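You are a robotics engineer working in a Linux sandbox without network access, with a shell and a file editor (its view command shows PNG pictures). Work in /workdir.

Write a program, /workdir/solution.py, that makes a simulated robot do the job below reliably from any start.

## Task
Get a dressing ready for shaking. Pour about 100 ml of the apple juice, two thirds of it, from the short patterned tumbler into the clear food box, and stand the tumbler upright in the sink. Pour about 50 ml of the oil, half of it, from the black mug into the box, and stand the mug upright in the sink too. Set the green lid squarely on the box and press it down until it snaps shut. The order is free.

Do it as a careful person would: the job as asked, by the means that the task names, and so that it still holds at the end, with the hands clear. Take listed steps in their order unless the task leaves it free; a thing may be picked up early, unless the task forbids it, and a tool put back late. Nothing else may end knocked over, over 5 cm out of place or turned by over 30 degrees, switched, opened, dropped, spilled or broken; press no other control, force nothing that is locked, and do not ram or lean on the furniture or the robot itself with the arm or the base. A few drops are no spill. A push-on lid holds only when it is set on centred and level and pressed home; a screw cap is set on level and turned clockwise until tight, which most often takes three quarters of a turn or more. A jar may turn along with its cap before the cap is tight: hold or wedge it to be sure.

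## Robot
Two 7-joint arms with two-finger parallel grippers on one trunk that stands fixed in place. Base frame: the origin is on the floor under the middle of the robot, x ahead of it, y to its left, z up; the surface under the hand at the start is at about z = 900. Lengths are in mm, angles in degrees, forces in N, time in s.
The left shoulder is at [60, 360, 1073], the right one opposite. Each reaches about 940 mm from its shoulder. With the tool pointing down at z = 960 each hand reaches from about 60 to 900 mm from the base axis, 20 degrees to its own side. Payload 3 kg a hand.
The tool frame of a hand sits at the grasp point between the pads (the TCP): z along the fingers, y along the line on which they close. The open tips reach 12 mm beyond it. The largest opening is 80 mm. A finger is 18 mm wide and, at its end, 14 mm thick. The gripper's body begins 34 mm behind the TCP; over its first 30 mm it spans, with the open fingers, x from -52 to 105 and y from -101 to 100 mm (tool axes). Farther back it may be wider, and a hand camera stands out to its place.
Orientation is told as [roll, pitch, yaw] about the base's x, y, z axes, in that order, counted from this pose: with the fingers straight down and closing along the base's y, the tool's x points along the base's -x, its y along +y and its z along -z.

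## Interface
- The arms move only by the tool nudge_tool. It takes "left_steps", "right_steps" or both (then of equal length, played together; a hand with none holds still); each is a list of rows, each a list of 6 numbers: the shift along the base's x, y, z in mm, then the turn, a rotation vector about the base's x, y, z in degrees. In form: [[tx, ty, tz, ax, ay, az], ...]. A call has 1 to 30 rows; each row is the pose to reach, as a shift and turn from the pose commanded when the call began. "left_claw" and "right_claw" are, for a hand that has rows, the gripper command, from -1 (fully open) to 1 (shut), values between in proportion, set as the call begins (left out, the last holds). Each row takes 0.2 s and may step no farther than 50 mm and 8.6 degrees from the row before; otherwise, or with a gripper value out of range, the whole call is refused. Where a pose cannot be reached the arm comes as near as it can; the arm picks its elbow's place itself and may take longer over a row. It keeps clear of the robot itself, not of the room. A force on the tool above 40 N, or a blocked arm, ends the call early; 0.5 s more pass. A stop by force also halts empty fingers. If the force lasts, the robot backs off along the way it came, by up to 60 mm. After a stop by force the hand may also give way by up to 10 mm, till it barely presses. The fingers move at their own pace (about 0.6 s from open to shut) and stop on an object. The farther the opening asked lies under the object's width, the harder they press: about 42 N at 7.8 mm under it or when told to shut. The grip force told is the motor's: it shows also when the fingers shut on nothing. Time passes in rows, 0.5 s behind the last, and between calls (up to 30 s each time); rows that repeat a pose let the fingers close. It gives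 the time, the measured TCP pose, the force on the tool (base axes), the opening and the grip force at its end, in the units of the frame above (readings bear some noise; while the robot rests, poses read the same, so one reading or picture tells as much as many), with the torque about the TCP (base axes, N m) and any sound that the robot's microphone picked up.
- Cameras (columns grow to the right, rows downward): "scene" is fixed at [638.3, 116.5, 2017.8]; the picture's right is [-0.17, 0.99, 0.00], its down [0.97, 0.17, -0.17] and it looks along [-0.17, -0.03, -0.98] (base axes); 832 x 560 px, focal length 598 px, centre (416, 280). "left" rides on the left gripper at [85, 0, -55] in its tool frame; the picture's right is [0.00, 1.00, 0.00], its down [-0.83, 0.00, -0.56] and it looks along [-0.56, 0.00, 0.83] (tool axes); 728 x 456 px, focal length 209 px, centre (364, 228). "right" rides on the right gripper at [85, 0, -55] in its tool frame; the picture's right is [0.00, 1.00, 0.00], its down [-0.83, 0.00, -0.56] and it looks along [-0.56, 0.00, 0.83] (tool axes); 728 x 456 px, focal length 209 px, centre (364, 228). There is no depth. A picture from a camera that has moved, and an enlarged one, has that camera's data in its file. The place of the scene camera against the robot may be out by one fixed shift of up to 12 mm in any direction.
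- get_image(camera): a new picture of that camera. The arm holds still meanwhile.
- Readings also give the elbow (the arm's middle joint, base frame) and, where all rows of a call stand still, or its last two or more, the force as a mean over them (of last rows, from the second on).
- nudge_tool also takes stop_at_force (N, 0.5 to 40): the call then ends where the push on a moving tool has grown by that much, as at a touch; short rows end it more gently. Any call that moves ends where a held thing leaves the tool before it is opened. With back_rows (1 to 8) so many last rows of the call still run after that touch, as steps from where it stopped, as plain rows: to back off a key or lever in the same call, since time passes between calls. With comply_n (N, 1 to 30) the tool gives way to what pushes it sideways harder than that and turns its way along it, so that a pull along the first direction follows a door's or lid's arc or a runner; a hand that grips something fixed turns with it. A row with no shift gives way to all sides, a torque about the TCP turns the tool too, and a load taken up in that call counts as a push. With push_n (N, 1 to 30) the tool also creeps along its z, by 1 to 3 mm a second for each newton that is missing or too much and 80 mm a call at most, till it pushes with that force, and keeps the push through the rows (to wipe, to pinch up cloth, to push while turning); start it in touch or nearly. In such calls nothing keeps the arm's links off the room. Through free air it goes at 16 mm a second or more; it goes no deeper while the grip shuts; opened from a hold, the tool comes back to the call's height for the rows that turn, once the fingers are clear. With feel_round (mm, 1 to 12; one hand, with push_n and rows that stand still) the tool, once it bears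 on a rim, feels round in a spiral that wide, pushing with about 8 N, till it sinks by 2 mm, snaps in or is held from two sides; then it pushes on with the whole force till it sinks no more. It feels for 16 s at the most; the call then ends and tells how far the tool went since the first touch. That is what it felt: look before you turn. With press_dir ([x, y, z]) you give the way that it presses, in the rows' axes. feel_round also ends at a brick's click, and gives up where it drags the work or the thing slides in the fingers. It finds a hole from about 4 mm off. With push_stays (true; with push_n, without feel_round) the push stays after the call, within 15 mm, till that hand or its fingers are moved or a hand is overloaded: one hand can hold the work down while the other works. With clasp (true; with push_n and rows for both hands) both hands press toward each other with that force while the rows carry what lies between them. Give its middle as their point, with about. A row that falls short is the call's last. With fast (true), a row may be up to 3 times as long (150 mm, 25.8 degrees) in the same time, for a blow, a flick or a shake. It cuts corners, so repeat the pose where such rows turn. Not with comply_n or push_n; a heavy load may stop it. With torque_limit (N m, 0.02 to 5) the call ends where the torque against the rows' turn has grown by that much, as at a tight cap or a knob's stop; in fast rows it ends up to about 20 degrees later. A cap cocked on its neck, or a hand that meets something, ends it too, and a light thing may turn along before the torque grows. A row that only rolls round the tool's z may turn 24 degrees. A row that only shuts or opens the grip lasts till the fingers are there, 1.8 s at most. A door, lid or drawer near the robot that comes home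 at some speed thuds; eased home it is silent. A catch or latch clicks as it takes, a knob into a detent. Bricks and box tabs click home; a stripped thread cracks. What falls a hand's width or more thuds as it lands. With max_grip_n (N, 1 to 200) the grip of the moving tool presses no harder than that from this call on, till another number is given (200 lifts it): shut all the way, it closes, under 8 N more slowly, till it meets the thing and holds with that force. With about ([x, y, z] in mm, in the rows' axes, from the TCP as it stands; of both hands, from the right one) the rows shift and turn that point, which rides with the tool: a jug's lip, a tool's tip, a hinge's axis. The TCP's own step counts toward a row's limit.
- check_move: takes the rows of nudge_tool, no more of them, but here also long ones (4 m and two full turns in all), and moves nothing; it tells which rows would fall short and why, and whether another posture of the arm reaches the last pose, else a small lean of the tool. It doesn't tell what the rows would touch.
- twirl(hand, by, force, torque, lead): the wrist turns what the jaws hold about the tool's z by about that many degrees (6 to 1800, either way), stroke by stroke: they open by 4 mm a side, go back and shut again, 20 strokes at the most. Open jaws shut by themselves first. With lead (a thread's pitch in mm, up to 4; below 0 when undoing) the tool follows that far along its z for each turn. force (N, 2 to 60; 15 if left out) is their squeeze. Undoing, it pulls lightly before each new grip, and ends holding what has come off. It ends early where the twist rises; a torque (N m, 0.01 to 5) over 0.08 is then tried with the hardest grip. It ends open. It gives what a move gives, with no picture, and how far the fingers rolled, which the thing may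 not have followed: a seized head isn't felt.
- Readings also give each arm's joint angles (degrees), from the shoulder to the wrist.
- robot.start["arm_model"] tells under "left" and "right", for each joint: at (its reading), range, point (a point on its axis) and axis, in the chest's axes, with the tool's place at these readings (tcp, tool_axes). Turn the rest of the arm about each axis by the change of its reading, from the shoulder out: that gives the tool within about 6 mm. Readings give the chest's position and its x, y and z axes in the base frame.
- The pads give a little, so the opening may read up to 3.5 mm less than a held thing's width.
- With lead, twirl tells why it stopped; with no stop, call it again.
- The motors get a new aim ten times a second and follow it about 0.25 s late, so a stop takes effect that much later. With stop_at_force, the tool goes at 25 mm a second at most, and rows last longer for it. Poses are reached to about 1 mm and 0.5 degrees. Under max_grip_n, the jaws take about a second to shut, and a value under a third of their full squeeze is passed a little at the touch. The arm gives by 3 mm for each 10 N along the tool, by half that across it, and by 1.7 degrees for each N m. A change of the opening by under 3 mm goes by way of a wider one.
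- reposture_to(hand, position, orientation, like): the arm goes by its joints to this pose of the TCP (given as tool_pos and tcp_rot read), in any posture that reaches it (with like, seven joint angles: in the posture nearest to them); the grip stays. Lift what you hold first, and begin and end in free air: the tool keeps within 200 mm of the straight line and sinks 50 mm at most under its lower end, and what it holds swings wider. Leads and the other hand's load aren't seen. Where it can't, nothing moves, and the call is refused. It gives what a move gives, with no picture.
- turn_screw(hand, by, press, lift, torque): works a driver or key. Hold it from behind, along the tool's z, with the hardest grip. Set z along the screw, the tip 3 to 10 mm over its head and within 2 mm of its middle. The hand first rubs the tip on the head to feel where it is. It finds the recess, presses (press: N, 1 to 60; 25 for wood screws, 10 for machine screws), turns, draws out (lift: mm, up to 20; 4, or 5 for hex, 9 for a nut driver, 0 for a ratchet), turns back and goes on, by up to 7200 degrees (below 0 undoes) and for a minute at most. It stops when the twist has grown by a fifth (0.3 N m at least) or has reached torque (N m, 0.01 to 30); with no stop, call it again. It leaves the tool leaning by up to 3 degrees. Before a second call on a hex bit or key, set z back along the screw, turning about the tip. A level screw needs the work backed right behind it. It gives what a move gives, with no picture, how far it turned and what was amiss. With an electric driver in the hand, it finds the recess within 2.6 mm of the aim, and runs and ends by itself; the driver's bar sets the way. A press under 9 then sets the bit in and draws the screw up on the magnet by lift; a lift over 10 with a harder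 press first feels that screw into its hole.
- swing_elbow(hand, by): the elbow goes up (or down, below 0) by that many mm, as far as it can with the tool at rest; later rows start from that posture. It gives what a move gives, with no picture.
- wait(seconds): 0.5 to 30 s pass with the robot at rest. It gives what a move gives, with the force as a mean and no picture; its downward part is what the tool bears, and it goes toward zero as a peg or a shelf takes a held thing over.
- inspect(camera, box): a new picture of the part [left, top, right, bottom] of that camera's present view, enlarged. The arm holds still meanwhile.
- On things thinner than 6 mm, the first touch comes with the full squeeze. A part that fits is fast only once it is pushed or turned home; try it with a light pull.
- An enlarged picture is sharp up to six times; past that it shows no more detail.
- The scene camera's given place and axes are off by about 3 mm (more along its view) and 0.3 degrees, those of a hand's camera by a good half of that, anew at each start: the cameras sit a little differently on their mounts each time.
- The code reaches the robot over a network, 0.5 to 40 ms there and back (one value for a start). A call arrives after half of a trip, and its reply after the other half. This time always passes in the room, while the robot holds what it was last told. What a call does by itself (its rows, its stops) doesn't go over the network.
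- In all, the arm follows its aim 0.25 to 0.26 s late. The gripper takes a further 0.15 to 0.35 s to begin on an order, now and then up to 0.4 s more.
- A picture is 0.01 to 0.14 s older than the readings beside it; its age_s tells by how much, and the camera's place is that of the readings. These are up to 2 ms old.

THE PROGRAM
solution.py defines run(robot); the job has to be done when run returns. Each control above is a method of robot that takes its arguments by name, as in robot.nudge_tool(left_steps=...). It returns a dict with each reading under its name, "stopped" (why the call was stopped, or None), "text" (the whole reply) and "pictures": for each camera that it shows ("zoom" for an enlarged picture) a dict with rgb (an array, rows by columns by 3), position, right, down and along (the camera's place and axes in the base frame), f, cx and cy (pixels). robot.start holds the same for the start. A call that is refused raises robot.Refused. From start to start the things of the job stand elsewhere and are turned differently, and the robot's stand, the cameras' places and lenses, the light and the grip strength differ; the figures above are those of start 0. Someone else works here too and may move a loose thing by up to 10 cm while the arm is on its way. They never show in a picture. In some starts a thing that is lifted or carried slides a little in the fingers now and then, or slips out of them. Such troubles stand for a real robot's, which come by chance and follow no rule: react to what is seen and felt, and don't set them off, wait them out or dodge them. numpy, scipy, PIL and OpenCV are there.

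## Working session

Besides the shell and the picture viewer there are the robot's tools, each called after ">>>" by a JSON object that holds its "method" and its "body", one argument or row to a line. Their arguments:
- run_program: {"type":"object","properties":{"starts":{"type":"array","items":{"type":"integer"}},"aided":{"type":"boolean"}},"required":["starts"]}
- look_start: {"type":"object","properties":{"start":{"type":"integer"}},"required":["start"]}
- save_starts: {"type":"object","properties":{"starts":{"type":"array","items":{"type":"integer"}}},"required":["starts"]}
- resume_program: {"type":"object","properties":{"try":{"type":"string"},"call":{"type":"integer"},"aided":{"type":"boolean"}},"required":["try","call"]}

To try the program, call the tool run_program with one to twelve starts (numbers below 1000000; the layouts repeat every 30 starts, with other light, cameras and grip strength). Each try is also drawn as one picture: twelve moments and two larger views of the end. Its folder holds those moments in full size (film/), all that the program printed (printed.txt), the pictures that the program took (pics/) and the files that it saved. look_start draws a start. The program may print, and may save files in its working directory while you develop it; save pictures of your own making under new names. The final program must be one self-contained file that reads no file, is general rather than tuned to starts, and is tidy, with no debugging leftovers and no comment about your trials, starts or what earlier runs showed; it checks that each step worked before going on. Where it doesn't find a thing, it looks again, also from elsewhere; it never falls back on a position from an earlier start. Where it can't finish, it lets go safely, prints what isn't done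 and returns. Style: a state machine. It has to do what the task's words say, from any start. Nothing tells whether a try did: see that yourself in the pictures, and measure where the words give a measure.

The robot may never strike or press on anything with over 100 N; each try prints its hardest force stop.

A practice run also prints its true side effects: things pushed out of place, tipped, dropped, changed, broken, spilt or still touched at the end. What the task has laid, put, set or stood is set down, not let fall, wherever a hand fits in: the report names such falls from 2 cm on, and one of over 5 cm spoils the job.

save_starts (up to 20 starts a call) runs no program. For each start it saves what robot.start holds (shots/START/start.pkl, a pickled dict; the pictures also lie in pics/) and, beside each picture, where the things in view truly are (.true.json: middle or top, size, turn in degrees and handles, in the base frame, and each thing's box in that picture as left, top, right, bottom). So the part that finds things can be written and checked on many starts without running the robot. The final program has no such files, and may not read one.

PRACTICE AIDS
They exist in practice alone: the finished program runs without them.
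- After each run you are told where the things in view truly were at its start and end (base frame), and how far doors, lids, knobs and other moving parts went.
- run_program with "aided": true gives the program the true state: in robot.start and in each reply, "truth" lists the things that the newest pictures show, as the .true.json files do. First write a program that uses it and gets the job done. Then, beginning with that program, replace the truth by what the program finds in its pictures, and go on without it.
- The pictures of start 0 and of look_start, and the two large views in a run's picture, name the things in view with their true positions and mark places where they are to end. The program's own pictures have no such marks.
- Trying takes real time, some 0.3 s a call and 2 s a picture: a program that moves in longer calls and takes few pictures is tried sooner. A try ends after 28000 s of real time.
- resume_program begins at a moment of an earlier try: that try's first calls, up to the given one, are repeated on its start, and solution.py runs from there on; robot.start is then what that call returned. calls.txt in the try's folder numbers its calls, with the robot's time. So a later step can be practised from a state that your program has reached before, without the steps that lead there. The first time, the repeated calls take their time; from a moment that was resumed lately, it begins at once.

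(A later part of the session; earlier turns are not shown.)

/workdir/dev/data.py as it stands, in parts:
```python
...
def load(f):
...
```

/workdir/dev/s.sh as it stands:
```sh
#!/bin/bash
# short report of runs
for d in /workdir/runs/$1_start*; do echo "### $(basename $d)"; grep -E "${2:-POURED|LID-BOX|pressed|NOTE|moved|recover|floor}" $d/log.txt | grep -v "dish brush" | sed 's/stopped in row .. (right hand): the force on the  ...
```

>>> {"method": "run_program", "body": {
  "starts": [10,11,12,13,14,15,17,18],
  "aided": true
}}

```text
start 10: the program ran to its end; ended at 421 s after 94 calls; force stops 0; side effects: none; picture: runs/029_start10/film.png
truly, at the start (base frame, mm): patterned tumbler middle [652.0, 9.0, 946.0], turned -78.0 degrees; food box middle [411.0, -172.0, 930.0], turned 145.0 degrees; sink bowl top [621.0, 358.0, 750.0], turned -90.0 degrees; mug middle [361.0, 404.0, 941.0], turned 111.0 degrees; beer bottle middle [576.0, 74.0, 1004.0], turned -90.0 degrees; tall glass middle [710.0, 75.0, 964.0], turned -82.0 degrees; table fork middle [449.0, 112.0, 907.0], turned -17.0 degrees; dish brush middle [489.0, 25.0, 922.0], turned -24.0 degrees; soap pump middle [868.0, 127.0, 1056.0], slid to -0.0 (shut 0.0, open 11.0); tall glass middle [810.0, 78.0, 964.0], turned -65.0 degrees; pump collar middle [872.0, 130.0, 973.0], turned -86.0 degrees; dish drainer middle [698.0, -227.0, 950.0], turned -90.0 degrees; mixer tap spout middle [829.0, 478.0, 1170.0], turned to 24.0 degrees (shut 0.0, open 60.0); soap dispenser middle [872.0, 130.0, 965.0], turned -86.0 degrees; chequered chopping board middle [927.0, 291.0, 1072.0], turned -90.0 degrees; lid middle [390.0, -371.0, 913.0], turned -90.0 degrees
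truly, at the end (base frame, mm): patterned tumbler middle [539.0, 296.0, 796.0], turned -59.0 degrees; food box middle [413.0, -177.0, 930.0], turned 146.0 degrees; sink bowl top [621.0, 358.0, 750.0], turned -90.0 degrees; mug middle [558.0, 459.0, 791.0], turned 68.0 degrees; sink plug middle [365.0, 580.0, 913.0], turned -90.0 degrees; mixer tap spout middle [829.0, 478.0, 1170.0], turned to 24.0 degrees (shut 0.0, open 60.0); spoon middle [375.0, 750.0, 909.0], turned -78.0 degrees; relief valve middle [628.0, -613.0, 960.0], slid to -0.0 (shut 0.0, open 8.0); beer bottle middle [576.0, 74.0, 1004.0], turned -90.0 degrees; table fork middle [449.0, 112.0, 907.0], turned -17.0 degrees
truly, parts that move: soap pump slides from 0 (shut) to 11 (open) mm: -0 at the start, -0 to -0 on the way, -0 at the end; mixer tap spout turns from 0 (shut) to 60 (open) degrees: 24 at the start, 24 to 24 on the way, 24 at the end; relief valve slides from 0 (shut) to 8 (open) mm: -0 at the start, -0 to -0 on the way, -0 at the end; tap lever turns from 0 (shut) to 40 (open) degrees: 0 at the start, 0 to 0 on the way, 0 at the end; sprayer plunger slides from 0 (shut) to 85 (open) mm: 0 at the start, 0 to 0 on the way, 0 at the end; thumb lever turns from 0 (shut) to 14 (open) degrees: -0 at the start, -0 to -0 on the way, -0 at the end
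Poured 95 ml of juice.
Poured 47 ml of oil.
All done.

start 11: the program ran to its end; ended at 390 s after 92 calls; force stops 0; side effects: none; picture: runs/029_start11/film.png
truly, at the start (base frame, mm): patterned tumbler middle [702.0, 109.0, 946.0], turned -78.0 degrees; food box middle [424.0, -92.0, 930.0], turned -159.0 degrees; sink bowl top [671.0, 458.0, 750.0], turned -90.0 degrees; mug middle [344.0, 463.0, 941.0], turned 14.0 degrees; beer bottle middle [626.0, 174.0, 1004.0], turned -90.0 degrees; lid middle [440.0, -271.0, 913.0], turned -90.0 degrees; table fork middle [499.0, 212.0, 907.0], turned -17.0 degrees; dish brush middle [539.0, 125.0, 922.0], turned -24.0 degrees
truly, at the end (base frame, mm): patterned tumbler middle [596.0, 397.0, 796.0], turned -68.0 degrees; food box middle [422.0, -91.0, 930.0], turned -158.0 degrees; sink bowl top [671.0, 458.0, 750.0], turned -90.0 degrees; mug middle [618.0, 535.0, 791.0], turned -35.0 degrees; table fork middle [499.0, 212.0, 907.0], turned -17.0 degrees; beer bottle middle [626.0, 174.0, 1004.0], turned -90.0 degrees; sink plug middle [415.0, 680.0, 913.0], turned -90.0 degrees
truly, parts that move: relief valve slides from 0 (shut) to 8 (open) mm: -0 at the start, -0 to -0 on the way, -0 at the end; soap pump slides from 0 (shut) to 11 (open) mm: -0 at the start, -0 to -0 on the way, -0 at the end; tap lever turns from 0 (shut) to 40 (open) degrees: 0 at the start, 0 to 0 on the way, 0 at the end; mixer tap spout turns from 0 (shut) to 60 (open) degrees: 24 at the start, 24 to 24 on the way, 24 at the end; sprayer plunger slides from 0 (shut) to 85 (open) mm: 0 at the start, 0 to 0 on the way, 0 at the end
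Poured 104 ml of juice.
Poured 47 ml of oil.
All done.

start 12: the program ran to its end; ended at 421 s after 104 calls; force stops 0; side effects: none; picture: runs/029_start12/film.png
truly, at the start (base frame, mm): patterned tumbler middle [702.0, 109.0, 946.0], turned -78.0 degrees; food box middle [441.0, -91.0, 930.0], turned -148.0 degrees; sink bowl top [671.0, 458.0, 750.0], turned -90.0 degrees; mug middle [411.0, 399.0, 941.0], turned -14.0 degrees; lid middle [440.0, -271.0, 913.0], turned -90.0 degrees; beer bottle middle [626.0, 174.0, 1004.0], turned -90.0 degrees; table fork middle [499.0, 212.0, 907.0], turned -17.0 degrees; mixer tap spout middle [879.0, 578.0, 1170.0], turned to 24.0 degrees (shut 0.0, open 60.0); dish brush middle [539.0, 125.0, 922.0], turned -24.0 degrees; dish drainer middle [748.0, -127.0, 950.0], turned -90.0 degrees; tall glass middle [760.0, 175.0, 964.0], turned -82.0 degrees
truly, at the end (base frame, mm): patterned tumbler middle [594.0, 397.0, 796.0], turned -47.0 degrees; food box middle [444.0, -93.0, 930.0], turned -146.0 degrees; sink bowl top [671.0, 458.0, 750.0], turned -90.0 degrees; mug middle [610.0, 531.0, 791.0], turned -88.0 degrees; table fork middle [499.0, 212.0, 907.0], turned -17.0 degrees; beer bottle middle [626.0, 174.0, 1004.0], turned -90.0 degrees; sink plug middle [415.0, 680.0, 913.0], turned -90.0 degrees
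truly, parts that move: mixer tap spout turns from 0 (shut) to 60 (open) degrees: 24 at the start, 24 to 24 on the way, 24 at the end; relief valve slides from 0 (shut) to 8 (open) mm: -0 at the start, -0 to -0 on the way, -0 at the end; soap pump slides from 0 (shut) to 11 (open) mm: -0 at the start, -0 to -0 on the way, -0 at the end; tap lever turns from 0 (shut) to 40 (open) degrees: 0 at the start, 0 to 0 on the way, 0 at the end; sprayer plunger slides from 0 (shut) to 85 (open) mm: 0 at the start, 0 to 0 on the way, 0 at the end; dishwasher program dial turns from 0 (shut) to 240 (open) degrees: 0 at the start, 0 to 0 on the way, 0 at the end
Poured 99 ml of juice.
Poured 50 ml of oil.
press_lid: the lid still rides on the rim
All done.

start 13: the program ran to its end; ended at 439 s after 97 calls; force stops 0; side effects: none; picture: runs/029_start13/film.png
truly, at the start (base frame, mm): patterned tumbler middle [752.0, 9.0, 946.0], turned -78.0 degrees; food box middle [459.0, -195.0, 930.0], turned -174.0 degrees; sink bowl top [721.0, 358.0, 750.0], turned -90.0 degrees; mug middle [411.0, 416.0, 941.0], turned -64.0 degrees; beer bottle middle [676.0, 74.0, 1004.0], turned -90.0 degrees; table fork middle [549.0, 112.0, 907.0], turned -17.0 degrees; lid middle [490.0, -371.0, 913.0], turned -90.0 degrees; dish brush middle [589.0, 25.0, 922.0], turned -24.0 degrees; tall glass middle [810.0, 75.0, 964.0], turned -82.0 degrees; mixer tap spout middle [929.0, 478.0, 1170.0], turned to 24.0 degrees (shut 0.0, open 60.0); sink plug middle [465.0, 580.0, 913.0], turned -90.0 degrees
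truly, at the end (base frame, mm): patterned tumbler middle [669.0, 253.0, 796.0], turned -158.0 degrees; food box middle [456.0, -193.0, 930.0], turned -174.0 degrees; sink bowl top [721.0, 358.0, 750.0], turned -90.0 degrees; mug middle [657.0, 454.0, 791.0], turned -142.0 degrees; sink plug middle [465.0, 580.0, 913.0], turned -90.0 degrees; spoon middle [475.0, 750.0, 909.0], turned -78.0 degrees
truly, parts that move: mixer tap spout turns from 0 (shut) to 60 (open) degrees: 24 at the start, 24 to 24 on the way, 24 at the end; soap pump slides from 0 (shut) to 11 (open) mm: -0 at the start, -0 to -0 on the way, -0 at the end; tap lever turns from 0 (shut) to 40 (open) degrees: 0 at the start, 0 to 0 on the way, 0 at the end; relief valve slides from 0 (shut) to 8 (open) mm: -0 at the start, -0 to -0 on the way, -0 at the end; sprayer plunger slides from 0 (shut) to 85 (open) mm: 0 at the start, 0 to 0 on the way, 0 at the end; thumb lever turns from 0 (shut) to 14 (open) degrees: -0 at the start, -0 to -0 on the way, -0 at the end
Poured 97 ml of juice.
Poured 50 ml of oil.
All done.

start 14: the program ran to its end; ended at 438 s after 99 calls; force stops 0; side effects: none; picture: runs/029_start14/film.png
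truly, at the start (base frame, mm): patterned tumbler middle [652.0, 59.0, 946.0], turned -78.0 degrees; food box middle [329.0, -173.0, 930.0], turned 0.0 degrees; sink bowl top [621.0, 408.0, 750.0], turned -90.0 degrees; mug middle [325.0, 323.0, 941.0], turned -3.0 degrees; beer bottle middle [576.0, 124.0, 1004.0], turned -90.0 degrees; tall glass middle [710.0, 125.0, 964.0], turned -82.0 degrees; soap pump middle [868.0, 177.0, 1056.0], slid to -0.0 (shut 0.0, open 11.0); dish drainer middle [698.0, -177.0, 950.0], turned -90.0 degrees; table fork middle [449.0, 162.0, 907.0], turned -17.0 degrees; pump collar middle [872.0, 180.0, 973.0], turned -86.0 degrees; mixer tap spout middle [829.0, 528.0, 1170.0], turned to 24.0 degrees (shut 0.0, open 60.0); tall glass middle [810.0, 128.0, 964.0], turned -65.0 degrees; dish brush middle [489.0, 75.0, 922.0], turned -24.0 degrees; lid middle [390.0, -321.0, 913.0], turned -90.0 degrees; chequered chopping board middle [927.0, 341.0, 1072.0], turned -90.0 degrees; soap dispenser middle [872.0, 180.0, 965.0], turned -86.0 degrees
truly, at the end (base frame, mm): patterned tumbler middle [543.0, 345.0, 796.0], turned -65.0 degrees; food box middle [329.0, -173.0, 930.0], turned 0.0 degrees; sink bowl top [621.0, 408.0, 750.0], turned -90.0 degrees; mug middle [559.0, 500.0, 791.0], turned -135.0 degrees; sink plug middle [365.0, 630.0, 913.0], turned -90.0 degrees; mixer tap spout middle [829.0, 528.0, 1170.0], turned to 24.0 degrees (shut 0.0, open 60.0); beer bottle middle [576.0, 124.0, 1004.0], turned -90.0 degrees; table fork middle [449.0, 162.0, 907.0], turned -17.0 degrees; funnel middle [605.0, -715.0, 962.0], turned -90.0 degrees
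truly, parts that move: soap pump slides from 0 (shut) to 11 (open) mm: -0 at the start, -0 to -0 on the way, -0 at the end; mixer tap spout turns from 0 (shut) to 60 (open) degrees: 24 at the start, 24 to 24 on the way, 24 at the end; relief valve slides from 0 (shut) to 8 (open) mm: -0 at the start, -0 to -0 on the way, -0 at the end; tap lever turns from 0 (shut) to 40 (open) degrees: 0 at the start, 0 to 0 on the way, 0 at the end
pour: the pour was cut short: fell short
pour: the pour was cut short: fell short
pour: the pour was cut short: fell short
pour: the pour was cut short: fell short
pour: the pour was cut short: fell short
Poured 57 ml of oil.
Not done: pour the juice, snap the lid on

start 15: the program ran to its end; ended at 451 s after 98 calls; force stops 0; side effects: none; picture: runs/029_start15/film.png
truly, at the start (base frame, mm): patterned tumbler middle [702.0, 59.0, 946.0], turned -78.0 degrees; food box middle [483.0, -134.0, 930.0], turned 96.0 degrees; sink bowl top [671.0, 408.0, 750.0], turned -90.0 degrees; mug middle [334.0, 407.0, 941.0], turned 76.0 degrees; lid middle [440.0, -321.0, 913.0], turned -90.0 degrees; beer bottle middle [626.0, 124.0, 1004.0], turned -90.0 degrees; table fork middle [499.0, 162.0, 907.0], turned -17.0 degrees; dish drainer middle [748.0, -177.0, 950.0], turned -90.0 degrees; tall glass middle [760.0, 125.0, 964.0], turned -82.0 degrees; dish brush middle [539.0, 75.0, 922.0], turned -24.0 degrees; soap pump middle [918.0, 177.0, 1056.0], slid to -0.0 (shut 0.0, open 11.0); mixer tap spout middle [879.0, 528.0, 1170.0], turned to 24.0 degrees (shut 0.0, open 60.0); pump collar middle [922.0, 180.0, 973.0], turned -86.0 degrees; tall glass middle [860.0, 128.0, 964.0], turned -65.0 degrees
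truly, at the end (base frame, mm): patterned tumbler middle [620.0, 302.0, 796.0], turned -138.0 degrees; food box middle [482.0, -135.0, 930.0], turned 97.0 degrees; sink bowl top [671.0, 408.0, 750.0], turned -90.0 degrees; mug middle [636.0, 511.0, 791.0], turned -3.0 degrees; sink plug middle [415.0, 630.0, 913.0], turned -90.0 degrees; table fork middle [499.0, 162.0, 907.0], turned -17.0 degrees; beer bottle middle [626.0, 124.0, 1004.0], turned -90.0 degrees; mixer tap spout middle [879.0, 528.0, 1170.0], turned to 24.0 degrees (shut 0.0, open 60.0)
truly, parts that move: soap pump slides from 0 (shut) to 11 (open) mm: -0 at the start, -0 to -0 on the way, -0 at the end; mixer tap spout turns from 0 (shut) to 60 (open) degrees: 24 at the start, 24 to 24 on the way, 24 at the end; relief valve slides from 0 (shut) to 8 (open) mm: -0 at the start, -0 to -0 on the way, -0 at the end; sprayer plunger slides from 0 (shut) to 85 (open) mm: 0 at the start, 0 to 0 on the way, 0 at the end; tap lever turns from 0 (shut) to 40 (open) degrees: 0 at the start, 0 to 0 on the way, 0 at the end
Poured 104 ml of juice.
Poured 52 ml of oil.
All done.

start 17: the program ran to its end; ended at 450 s after 113 calls; force stops 0; side effects: none; picture: runs/029_start17/film.png
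truly, at the start (base frame, mm): patterned tumbler middle [702.0, 109.0, 946.0], turned -78.0 degrees; food box middle [498.0, -58.0, 930.0], turned 8.0 degrees; sink bowl top [671.0, 458.0, 750.0], turned -90.0 degrees; mug middle [340.0, 409.0, 941.0], turned 74.0 degrees; beer bottle middle [626.0, 174.0, 1004.0], turned -90.0 degrees; table fork middle [499.0, 212.0, 907.0], turned -17.0 degrees; lid middle [440.0, -271.0, 913.0], turned -90.0 degrees; dish drainer middle [748.0, -127.0, 950.0], turned -90.0 degrees; dish brush middle [539.0, 125.0, 922.0], turned -24.0 degrees; tall glass middle [760.0, 175.0, 964.0], turned -82.0 degrees; sprayer pump head middle [689.0, -422.0, 945.0], turned -5.0 degrees; relief valve middle [678.0, -513.0, 960.0], slid to -0.0 (shut 0.0, open 8.0)
truly, at the end (base frame, mm): patterned tumbler middle [592.0, 386.0, 796.0], turned 57.0 degrees; food box middle [507.0, -60.0, 930.0], turned 10.0 degrees; sink bowl top [671.0, 458.0, 750.0], turned -90.0 degrees; mug middle [637.0, 568.0, 791.0], turned 21.0 degrees; table fork middle [499.0, 212.0, 907.0], turned -17.0 degrees; beer bottle middle [626.0, 174.0, 1004.0], turned -90.0 degrees; sink plug middle [415.0, 680.0, 913.0], turned -90.0 degrees
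truly, parts that move: relief valve slides from 0 (shut) to 8 (open) mm: -0 at the start, -0 to -0 on the way, -0 at the end; soap pump slides from 0 (shut) to 11 (open) mm: -0 at the start, -0 to -0 on the way, -0 at the end; tap lever turns from 0 (shut) to 40 (open) degrees: 0 at the start, 0 to 0 on the way, 0 at the end; sprayer plunger slides from 0 (shut) to 85 (open) mm: 0 at the start, 0 to 0 on the way, 0 at the end
aim: the left hand stopped on its way: stopped in row 9 (left hand): the held thing left the tool; the commanded pose is now the measured one
Poured 94 ml of juice.
Poured 54 ml of oil.
All done.

start 18: the program ran to its end; ended at 426 s after 94 calls; force stops 0; side effects: none; picture: runs/029_start18/film.png
truly, at the start (base frame, mm): patterned tumbler middle [702.0, 59.0, 946.0], turned -78.0 degrees; food box middle [390.0, -96.0, 930.0], turned -2.0 degrees; sink bowl top [671.0, 408.0, 750.0], turned -90.0 degrees; mug middle [384.0, 486.0, 941.0], turned 144.0 degrees; dish drainer middle [748.0, -177.0, 950.0], turned -90.0 degrees; mixer tap spout middle [879.0, 528.0, 1170.0], turned to 24.0 degrees (shut 0.0, open 60.0); lid middle [440.0, -321.0, 913.0], turned -90.0 degrees; beer bottle middle [626.0, 124.0, 1004.0], turned -90.0 degrees; dish brush middle [539.0, 75.0, 922.0], turned -24.0 degrees; table fork middle [499.0, 162.0, 907.0], turned -17.0 degrees; tall glass middle [760.0, 125.0, 964.0], turned -82.0 degrees; sink plug middle [415.0, 630.0, 913.0], turned -90.0 degrees; chequered chopping board middle [977.0, 341.0, 1072.0], turned -90.0 degrees; soap pump middle [918.0, 177.0, 1056.0], slid to -0.0 (shut 0.0, open 11.0)
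truly, at the end (base frame, mm): patterned tumbler middle [595.0, 342.0, 796.0], turned -58.0 degrees; food box middle [392.0, -98.0, 930.0], turned -1.0 degrees; sink bowl top [671.0, 408.0, 750.0], turned -90.0 degrees; mug middle [632.0, 521.0, 791.0], turned 45.0 degrees; sink plug middle [415.0, 630.0, 913.0], turned -90.0 degrees; table fork middle [499.0, 162.0, 907.0], turned -17.0 degrees; beer bottle middle [626.0, 124.0, 1004.0], turned -90.0 degrees
truly, parts that move: mixer tap spout turns from 0 (shut) to 60 (open) degrees: 24 at the start, 24 to 24 on the way, 24 at the end; soap pump slides from 0 (shut) to 11 (open) mm: -0 at the start, -0 to -0 on the way, -0 at the end; tap lever turns from 0 (shut) to 40 (open) degrees: 0 at the start, 0 to 0 on the way, 0 at the end; relief valve slides from 0 (shut) to 8 (open) mm: -0 at the start, -0 to -0 on the way, -0 at the end; sprayer plunger slides from 0 (shut) to 85 (open) mm: 0 at the start, 0 to 0 on the way, 0 at the end; thumb lever turns from 0 (shut) to 14 (open) degrees: -0 at the start, -0 to -0 on the way, -0 at the end; dishwasher program dial turns from 0 (shut) to 240 (open) degrees: 0 at the start, 0 to 0 on the way, 0 at the end
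Poured 100 ml of juice.
Poured 50 ml of oil.
All done.
```

```bash
cd /workdir; dev/s.sh 029 "POURED|LID-BOX.*tilt [1-9]|pressed|NOTE.*(left the|short|reach)|recover|floor|INHAND" 130
```

```text
### 029_start10
   INHAND patterned tumbler [ -7.  -36.4  25.2] tilt 1
POURED tumbler 61.0 58.32 full 485.73
POURED tumbler 69.34 94.59 full 485.73
floor 0.2
   INHAND mug [ 16.1 -42.7  11.2] tilt 1
POURED mug 62.0 19.94 full 385.32
POURED mug 69.09 45.43 full 385.32
POURED mug 70.17 46.54 full 385.32
floor 0.0
   LID-BOX 18 a -4.3 v 7.9 z 968.0 dyaw -1.0 tilt 11 lidyaw -36.0
pressed 14 976.3 True
### 029_start11
   INHAND patterned tumbler [ -7.  -36.3  28.4] tilt 3
POURED tumbler 61.0 63.71 full 483.18
POURED tumbler 68.26 103.9 full 483.18
floor 4.0
   INHAND mug [14.7 29.7 21.8] tilt 1
POURED mug 62.0 13.3 full 380.22
POURED mug 70.66 46.54 full 380.22
floor 12.9
   LID-BOX 18 a -5.5 v 5.3 z 967.0 dyaw 0.0 tilt 8 lidyaw -159.0
pressed 14 976.2 True
### 029_start12
   INHAND patterned tumbler [ -6.4 -35.6  28.3] tilt 3
POURED tumbler 61.0 74.98 full 482.67
POURED tumbler 66.0 89.68 full 482.67
POURED tumbler 68.07 98.51 full 482.67
floor 7.6
   INHAND mug [-13.1 -27.6  23.1] tilt 3
POURED mug 62.0 6.09 full 381.75
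POURED mug 72.0 50.41 full 381.75
floor 14.4
   LID-BOX 18 a -2.7 v 5.2 z 968.0 dyaw -1.0 tilt 11 lidyaw -149.0
   LID-BOX 19 a 0.6 v 0.8 z 964.0 dyaw 0.0 tilt 4 lidyaw -146.0
pressed 14 982.1 False
   LID-BOX 20 a 0.6 v 0.8 z 964.0 dyaw 0.0 tilt 4 lidyaw -146.0
   LID-BOX 21 a 0.6 v 0.8 z 964.0 dyaw 0.0 tilt 4 lidyaw -146.0
== recover_lid 395.9
pressed 14 976.3 True
### 029_start13
   INHAND patterned tumbler [-6.7 35.8 25.3] tilt 0
POURED tumbler 61.0 60.28 full 488.79
POURED tumbler 68.94 96.55 full 488.79
floor -0.2
   INHAND mug [17.  36.3 13.1] tilt 1
POURED mug 62.0 21.61 full 381.75
POURED mug 68.7 40.44 full 381.75
POURED mug 70.95 50.41 full 381.75
floor 2.2
   LID-BOX 18 a -4.4 v 5.5 z 967.0 dyaw 0.0 tilt 8 lidyaw -174.0
pressed 14 976.3 True
### 029_start14
   INHAND patterned tumbler [ -7.2 -35.8  24.9] tilt 1
  NOTE t 72.4 ['left hand out of reach, approached as far as the arm can: row 8 (row 8: the arm would meet the other arm; short by
   INHAND patterned tumbler [ -7.  -36.7  24.5] tilt 56
== recover_cup 72.4
   INHAND patterned tumbler [ -6.9 -36.1  25.1] tilt 2
  NOTE t 99.6 ['left hand out of reach, approached as far as the arm can: row 8 (row 8: the arm would meet the other arm; short by
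   INHAND patterned tumbler [ -7.  -36.4  24.4] tilt 57
== recover_cup 99.6
   INHAND patterned tumbler [ -7.1 -36.8  24.5] tilt 2
  NOTE t 126.8 ['left hand out of reach, approached as far as the arm can: row 8 (row 8: the arm would meet the other arm; short b
   INHAND patterned tumbler [ -6.6 -36.1  24.2] tilt 57
== recover_cup 126.8
   INHAND patterned tumbler [ -6.9 -36.5  23.8] tilt 2
  NOTE t 154.4 ['left hand out of reach, approached as far as the arm can: row 8 (row 8: the arm would meet the other arm; short b
   INHAND patterned tumbler [ -7.4 -36.6  23.9] tilt 57
== recover_cup 154.4
   INHAND patterned tumbler [ -5.8 -35.4  25.7] tilt 3
  NOTE t 181.8 ['left hand out of reach, approached as far as the arm can: row 8 (row 8: the arm would meet the other arm; short b
   INHAND patterned tumbler [ -6.5 -35.9  26.3] tilt 58
== recover_cup 181.8
floor 1.1
   INHAND mug [15.5 30.3 19.5] tilt 1
POURED mug 62.0 7.2 full 382.77
POURED mug 72.0 45.98 full 382.77
POURED mug 73.0 57.06 full 382.77
floor 9.1
### 029_start15
   INHAND patterned tumbler [-4.3 35.7 26.6] tilt 0
POURED tumbler 61.0 60.28 full 491.85
POURED tumbler 68.94 91.65 full 491.85
POURED tumbler 70.61 104.39 full 491.85
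floor 0.4
   INHAND mug [-13.4  27.5  12.6] tilt 1
POURED mug 62.0 7.76 full 380.22
POURED mug 71.97 44.32 full 380.22
POURED mug 73.31 52.08 full 380.22
floor 1.2
   LID-BOX 18 a -4.3 v 6.5 z 968.0 dyaw 0.0 tilt 11 lidyaw -84.0
pressed 14 976.1 True
### 029_start17
  NOTE t 33.0 [] stopped in row 9 (left hand): the held thing left the tool; the commanded pose is now the  [ 662.9   43.4 1107.1]
== recover_cup 33.0
   INHAND patterned tumbler [-7.6 35.4 29.8] tilt 1
POURED tumbler 61.0 52.44 full 484.71
POURED tumbler 70.51 93.61 full 484.71
floor 10.0
   INHAND mug [-15.8  31.5  15. ] tilt 1
POURED mug 62.0 8.86 full 381.24
POURED mug 71.7 44.32 full 381.24
POURED mug 73.04 54.29 full 381.24
floor 4.5
   LID-BOX 25 a -3.1 v 6.5 z 968.0 dyaw -2.0 tilt 11 lidyaw 6.0
   LID-BOX 26 a 0.2 v 1.0 z 964.0 dyaw 0.0 tilt 4 lidyaw 10.0
pressed 14 981.8 False
pressed 22 976.3 True
### 029_start18
   INHAND patterned tumbler [ -7.5 -36.5  24.7] tilt 1
POURED tumbler 61.0 56.36 full 486.75
POURED tumbler 69.73 100.47 full 486.75
floor -0.5
   INHAND mug [-15.7  43.4  12.5] tilt 0
POURED mug 62.0 13.3 full 381.24
POURED mug 70.66 43.21 full 381.24
POURED mug 72.26 49.86 full 381.24
floor 1.2
   LID-BOX 18 a -6.2 v 5.8 z 968.0 dyaw 0.0 tilt 9 lidyaw -2.0
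pressed 14 977.4 True
```

```bash
cd /workdir; grep -E "^pour|^pinch|NOTE" runs/029_start14/log.txt | head -5 | cut -c1-330; sed -n '/recover_cup/,/== pour/p' runs/029_start17/log.txt | cut -c1-150; ls runs/029_start14/film; python - <<'E'
import pickle,glob,numpy as np
np.set_printoptions(precision=0,suppress=True,linewidth=200)
f=sorted(glob.glob('/workdir/runs/029_start14/*_pour.pkl'))[0]
r=pickle.load(open(f,'rb'))['reply']; print(f,{k:v for k,v in r.items() if 'pos' in k or 'elbow' in k or 'joint' in k or 'rot' in k})
s=pickle.load(open('/workdir/shots/14/start.pkl','rb')); print(np.array(s['arm_model']['right']['point']), s['arm_model']['right']['range'], s['arm_model']['right']['at'],s['chest position'])
E
```

```text
pinch tumbler 320 [ 682.3   36.2  970.  -130.7   -5.1   17. ] -0.65 -0.65 -0.98
pour 179.4 45 -0.2 [ 0.1 32.8 62.8 42.9 41.2 43.7] [33.9 39.5 47.4 47.7 51.  58.8] [ 416.1  -82.9 1110.  -131.8    4.2   25.6]
pour 180.0 45 -0.1 [42.1 69.  62.8 42.9 41.2 43.7] [38.8 39.2 44.  49.5 52.8 60.5] [ 308.3 -216.4 1110.  -131.5    4.2   25.6]
  NOTE t 72.4 ['left hand out of reach, approached as far as the arm can: row 8 (row 8: the arm would meet the other arm; short by 3.0 mm and 3.0 degrees)'] fell short [ 356.6 -199.8 1073.7]
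pour 180.0 45 -0.06 [82.7 70.9 62.8 42.9 41.2 43.7] [39.4 39.9 44.8 49.1 52.4 60.1] [ 364.7 -199.9 1111.8 -134.1    4.2   25.6]
== recover_cup 33.0
== take_cup 37.7
travel [ 610.    12.9 1189.2 -150.     0.    20. ] [ 98.9 100.8 119.7 140.1] [36.  36.8 42.2 45.4]
   seen 10 tumbler [748.9  79.4] 0.0 score 0.48 900.0 err [ 0.9 -3.6]
travel [ 696.    48.9 1189.2 -150.     0.    20. ] [140.1 124.  119.2 119.2] [45.5 41.7 36.  36. ]
   seen 11 tumbler [748.9  80.9] 0.0 score 0.61 900.0 err [ 0.9 -2.1]
   seen 12 bottle [626.9 172.7] 0.0 score 0.33 900.0 err [ 0.9 -1.3]
   seen 12 bottle [665.1 137.6] 0.0 score 0.21 900.0 err [ 39.1 -36.4]
   seen 12 bottle [757.4  82.7] 0.0 score 0.18 900.0 err [131.4 -91.3]
   seen 12 glass [759.9 171.8] 0.0 score 0.45 900.0 err [-0.1 -3.2]
   seen 12 glass [859.8 175.3] 0.0 score 0.37 900.0 err [-0.2 -2.7]
   seen 12 glass [779.7 219.6] 0.0 score 0.17 900.0 err [19.7 44.6]
   seen 12 drainer [ 749.2 -134. ] 90.0 score 0.46 900.0 err [ 0.2 -1. ]
pinch tumbler 170 [712.5  87.3 970.  -99.3   5.1  17. ] -1.22 -1.22 -1.84
   seen 13 tumbler [748.9  81.5] 0.0 score 0.56 stands err [ 0.9 -1.5]
   seen 14 tumbler [749.8  81.8] 0.0 score 0.42 stands err [ 1.8 -1.2]
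== aim 53.5
pour 8.1 45 -0.19 [  7.   40.4 100.3  42.9  41.3  43.8] [27.9 30.5 44.4 49.  45.7 25.9] [ 582.6   25.2 1160.  -113.6   -3.8    8.1]
travel [ 456.7 -149.4 1068.  -129.3    5.1   17. ] [ 6.6 35.7 62.  53.8] [35.5 38.2 47.3 47.8]
   INHAND patterned tumbler [-7.6 35.4 29.8] tilt 1
   seen 15 box [499.4 -60.5] 8.1 score 0.5 900.0 err [ 1.4 -2.5  0.1]
pour 8.1 45 -0.1 [54.6 69.4 62.8 42.9 41.3 43.8] [47.6 47.8 50.1 52.9 45.3 24.7] [ 455.1  -95.  1110.  -128.6   -3.8    8.1]
== pour 61.7
00_0s.png
01_19s.png
02_55s.png
03_76s.png
04_103s.png
05_125s.png
06_161s.png
07_191s.png
08_225s.png
09_294s.png
10_412s.png
11_438s.png
/workdir/runs/029_start14/09_pour.pkl {'left_tool_pos': [356.6, -199.8, 1073.7], 'left_tcp_rot': [55.1, 48.0, -100.8], 'left_joint angles': [55.6, 21.9, 26.6, 103.5, -75.4, 88.5, -18.5], 'left_elbow': [136.0, 187.0, 1340.5], 'right_tool_pos': [328.7, -640.1, 1279.0], 'right_tcp_rot': [0.2, 0.0, 0.1], 'right_joint angles': [-0.8, -35.8, -30.7, 116.0, -17.2, 95.6, -28.3], 'right_elbow': [-66.2, -398.2, 1370.1], "left joints allow a turn about the tool's z of": [190.0, -130.0]}
[[  60. -360.    0.]
 [  60. -360.    0.]
 [   6. -373.  311.]
 [  83. -346.  326.]
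 [ 453. -217.  359.]
 [ 453. -217.  359.]
 [ 536. -188.  252.]] [[-164.0, 164.0], [-99.0, 99.0], [-164.0, 164.0], [6.0, 174.0], [-164.0, 164.0], [-33.0, 179.0], [-209.0, 119.0]] [13.51, -10.04, 5.72, 107.25, 1.01, 82.74, 19.03] [-0.1, 0.0, 1073.1]
```

View /workdir/runs/029_start14/film.png

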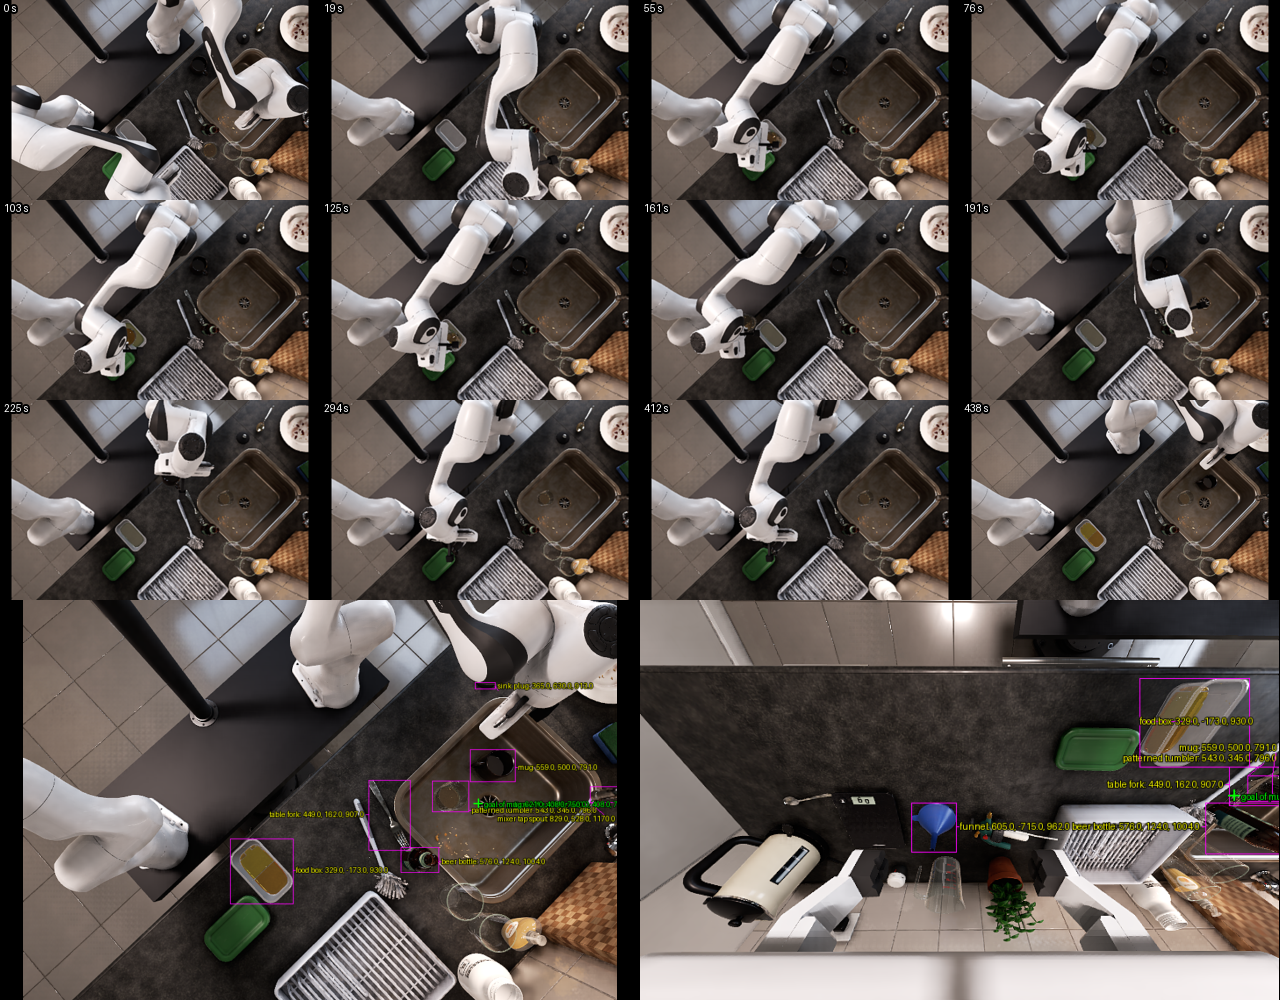

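```bash
cd /workdir && wc -l src/* && cat build.sh && cat src/a_geom.py
```

```text
  165 src/a_geom.py
  190 src/b_vision.py
  507 src/c_plan.py
  419 src/d_job.py
   43 src/dbg.py
   89 src/x_aided1.py
   93 src/x_aided2.py
   88 src/x_aided3.py
 1594 total
#!/bin/bash
# build.sh MODE : dev build;  build.sh final : strips the dev lines
cd /workdir/src
if [ "$1" = final ]; then cat a_geom.py b_vision.py c_plan.py d_job.py | grep -v '# DEV$' > ../solution.py
else (cat a_geom.py b_vision.py c_plan.py; echo "MODE='$1'"; cat dbg.py d_job.py) > ../solution.py; fi
python -m py_compile ../solution.py && (python -m pyflakes ../solution.py 2>/dev/null; wc -l ../solution.py)
"""Pour juice and oil into the food box, stand both cups in the sink and snap the lid on.

The left hand pinches each cup by its rim and pours by weight; the right hand sets the lid.
Everything is found with the hand cameras. Lengths are in mm, angles in degrees, forces in N.
"""
from dataclasses import dataclass, replace

import cv2
import numpy as np
from scipy.ndimage import gaussian_filter1d
from scipy.optimize import least_squares
from scipy.spatial.transform import Rotation

COUNTER = 900.0
SINK_FLOOR = COUNTER - 150.0
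BOX_TOP = COUNTER + 61.0
LID_ON_COUNTER = COUNTER + 12.7  # heights of the lid's middle
LID_ON_RIM = BOX_TOP + 8.5
GRAMS_PER_N = 1000 / 9.81
FINGERS_DOWN = np.diag([-1.0, 1.0, -1.0])
CAMERA = np.array([85.0, 0.0, -55.0])  # in the tool frame
UP = np.array([0.0, 0.0, 1.0])


@dataclass(frozen=True)
class Cup:
    name: str
    liquid: str
    radius: float  # at the rim
    height: float
    taper: float  # lean of the wall
    depth: float  # of the pinch under the rim
    density: float  # g per ml
    dose: float  # ml to pour
    tilt: float  # at which about that much has run out
    ml_per_degree: float
    weighing: float  # seconds
    sink_side: int  # the half of the sink that it goes to


TUMBLER = Cup("tumbler", "juice", 41.0, 93.0, 5.0, 23.0, 1.04, 100.0, 70.0, 4.6, 15.0, -1)
MUG = Cup("mug", "oil", 40.0, 82.0, 0.0, 29.0, 0.92, 50.0, 71.0, 3.9, 30.0, 1)


class Trouble(Exception):
    """A step did not work."""


# ---------------------------------------------------------------------------------- geometry
# A pose is [x, y, z, yaw, lean x, lean y]: fingers down, leaned about a level axis, then yawed.

def wrap(angle, period=360.0):
    return (angle + period / 2) % period - period / 2


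def heading(angle):
    return np.array([np.cos(np.radians(angle)), np.sin(np.radians(angle)), 0.0])


def bearing(vector):
    return np.degrees(np.arctan2(vector[1], vector[0]))


def distance(first, second):
    return float(np.linalg.norm(np.subtract(first[:2], second[:2])))


def turn(rotation_vector):
    return Rotation.from_rotvec(np.radians(rotation_vector)).as_matrix()


def turn_between(start, end):
    return np.degrees(Rotation.from_matrix(end @ np.swapaxes(start, -1, -2)).as_rotvec())


def axes_of(poses):
    poses = np.asarray(poses, float)
    flat = poses.reshape(-1, 6)
    lean = np.c_[flat[:, 4:], np.zeros(len(flat))]
    axes = turn(flat[:, 3:4] * UP) @ turn(lean) @ FINGERS_DOWN
    return axes.reshape(poses.shape[:-1] + (3, 3))


def pose_of(position, axes, near_yaw):
    rotation = axes @ FINGERS_DOWN
    yaw = bearing((rotation[0, 0] + rotation[1, 1], rotation[1, 0] - rotation[0, 1]))
    lean = turn_between(np.eye(3), turn(-yaw * UP) @ rotation)
    return np.r_[position, near_yaw + wrap(yaw - near_yaw), lean[:2]]


def at_height(pose, z):
    return np.r_[pose[:2], z, pose[3:]]


def shifted(pose, shift):
    return np.r_[pose[:3] + shift, pose[3:]]


def outline(length, width, corner, count=48):
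    """Evenly spaced points and outward normals of a rounded rectangle with these half sizes."""
    angles = np.radians(np.concatenate([np.linspace(a, a + 90, 16) for a in range(0, 361, 90)])[:65])
    normals = np.c_[np.cos(angles), np.sin(angles)]
    quadrants = np.repeat([(1, 1), (-1, 1), (-1, -1), (1, -1), (1, 1)], 16, 0)[:65]
    points = quadrants * [length - corner, width - corner] + corner * normals
    way = np.r_[0, np.cumsum(np.linalg.norm(np.diff(points, axis=0), axis=1))]
    stops = (np.arange(count) + 0.5) / count * way[-1]
    return [np.stack([np.interp(stops, way, column) for column in curve.T], 1) for curve in (points, normals)]


def circle(radius, count=32):
    return outline(radius, radius, radius, count)


def beads(curve, z, radius):
    """Spheres [x, y, z, radius] along a level curve."""
    return np.c_[curve[0], np.tile([z, radius], (len(curve[0]), 1))]


@dataclass
class Place:
    """Where a thing stands: its middle and its turn (long side, or handle)."""
    xy: np.ndarray
    yaw: float = 0.0

    def point(self, along=0.0, across=0.0, z=0.0):
        return np.r_[self.xy, z] + along * heading(self.yaw) + across * heading(self.yaw + 90)

    def frame(self, z):
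        return Frame(self.point(z=z), turn(self.yaw * UP))

    def gap(self, points, half, corner):
        """Level distance of points from a rounded rectangle standing here; below 0 inside."""
        offset = points[..., :2] - self.xy
        a = np.abs(offset @ heading(self.yaw)[:2]) - half[0] + corner
        b = np.abs(offset @ heading(self.yaw + 90)[:2]) - half[1] + corner
        return np.hypot(np.maximum(a, 0), np.maximum(b, 0)) + np.minimum(np.maximum(a, b), 0) - corner


@dataclass
class Frame:
    """A position and axes in space; a @ b is b, given in a, seen from outside a."""
    origin: np.ndarray
    axes: np.ndarray

    @classmethod
    def of(cls, pose):
        return cls(pose[:3], axes_of(pose))

    def __matmul__(self, other):
        return Frame(self.origin + self.axes @ other.origin, self.axes @ other.axes)

    def inverse(self):
        return Frame(-self.origin @ self.axes, self.axes.T)

    def points(self, local):
        return self.origin + np.asarray(local, float) @ self.axes.T

    @property
    def place(self):
        return Place(self.origin[:2], bearing(self.axes[:, 0]))

    @property
    def tilt(self):
        return np.degrees(np.arccos(min(self.axes[2, 2], 1.0)))
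```

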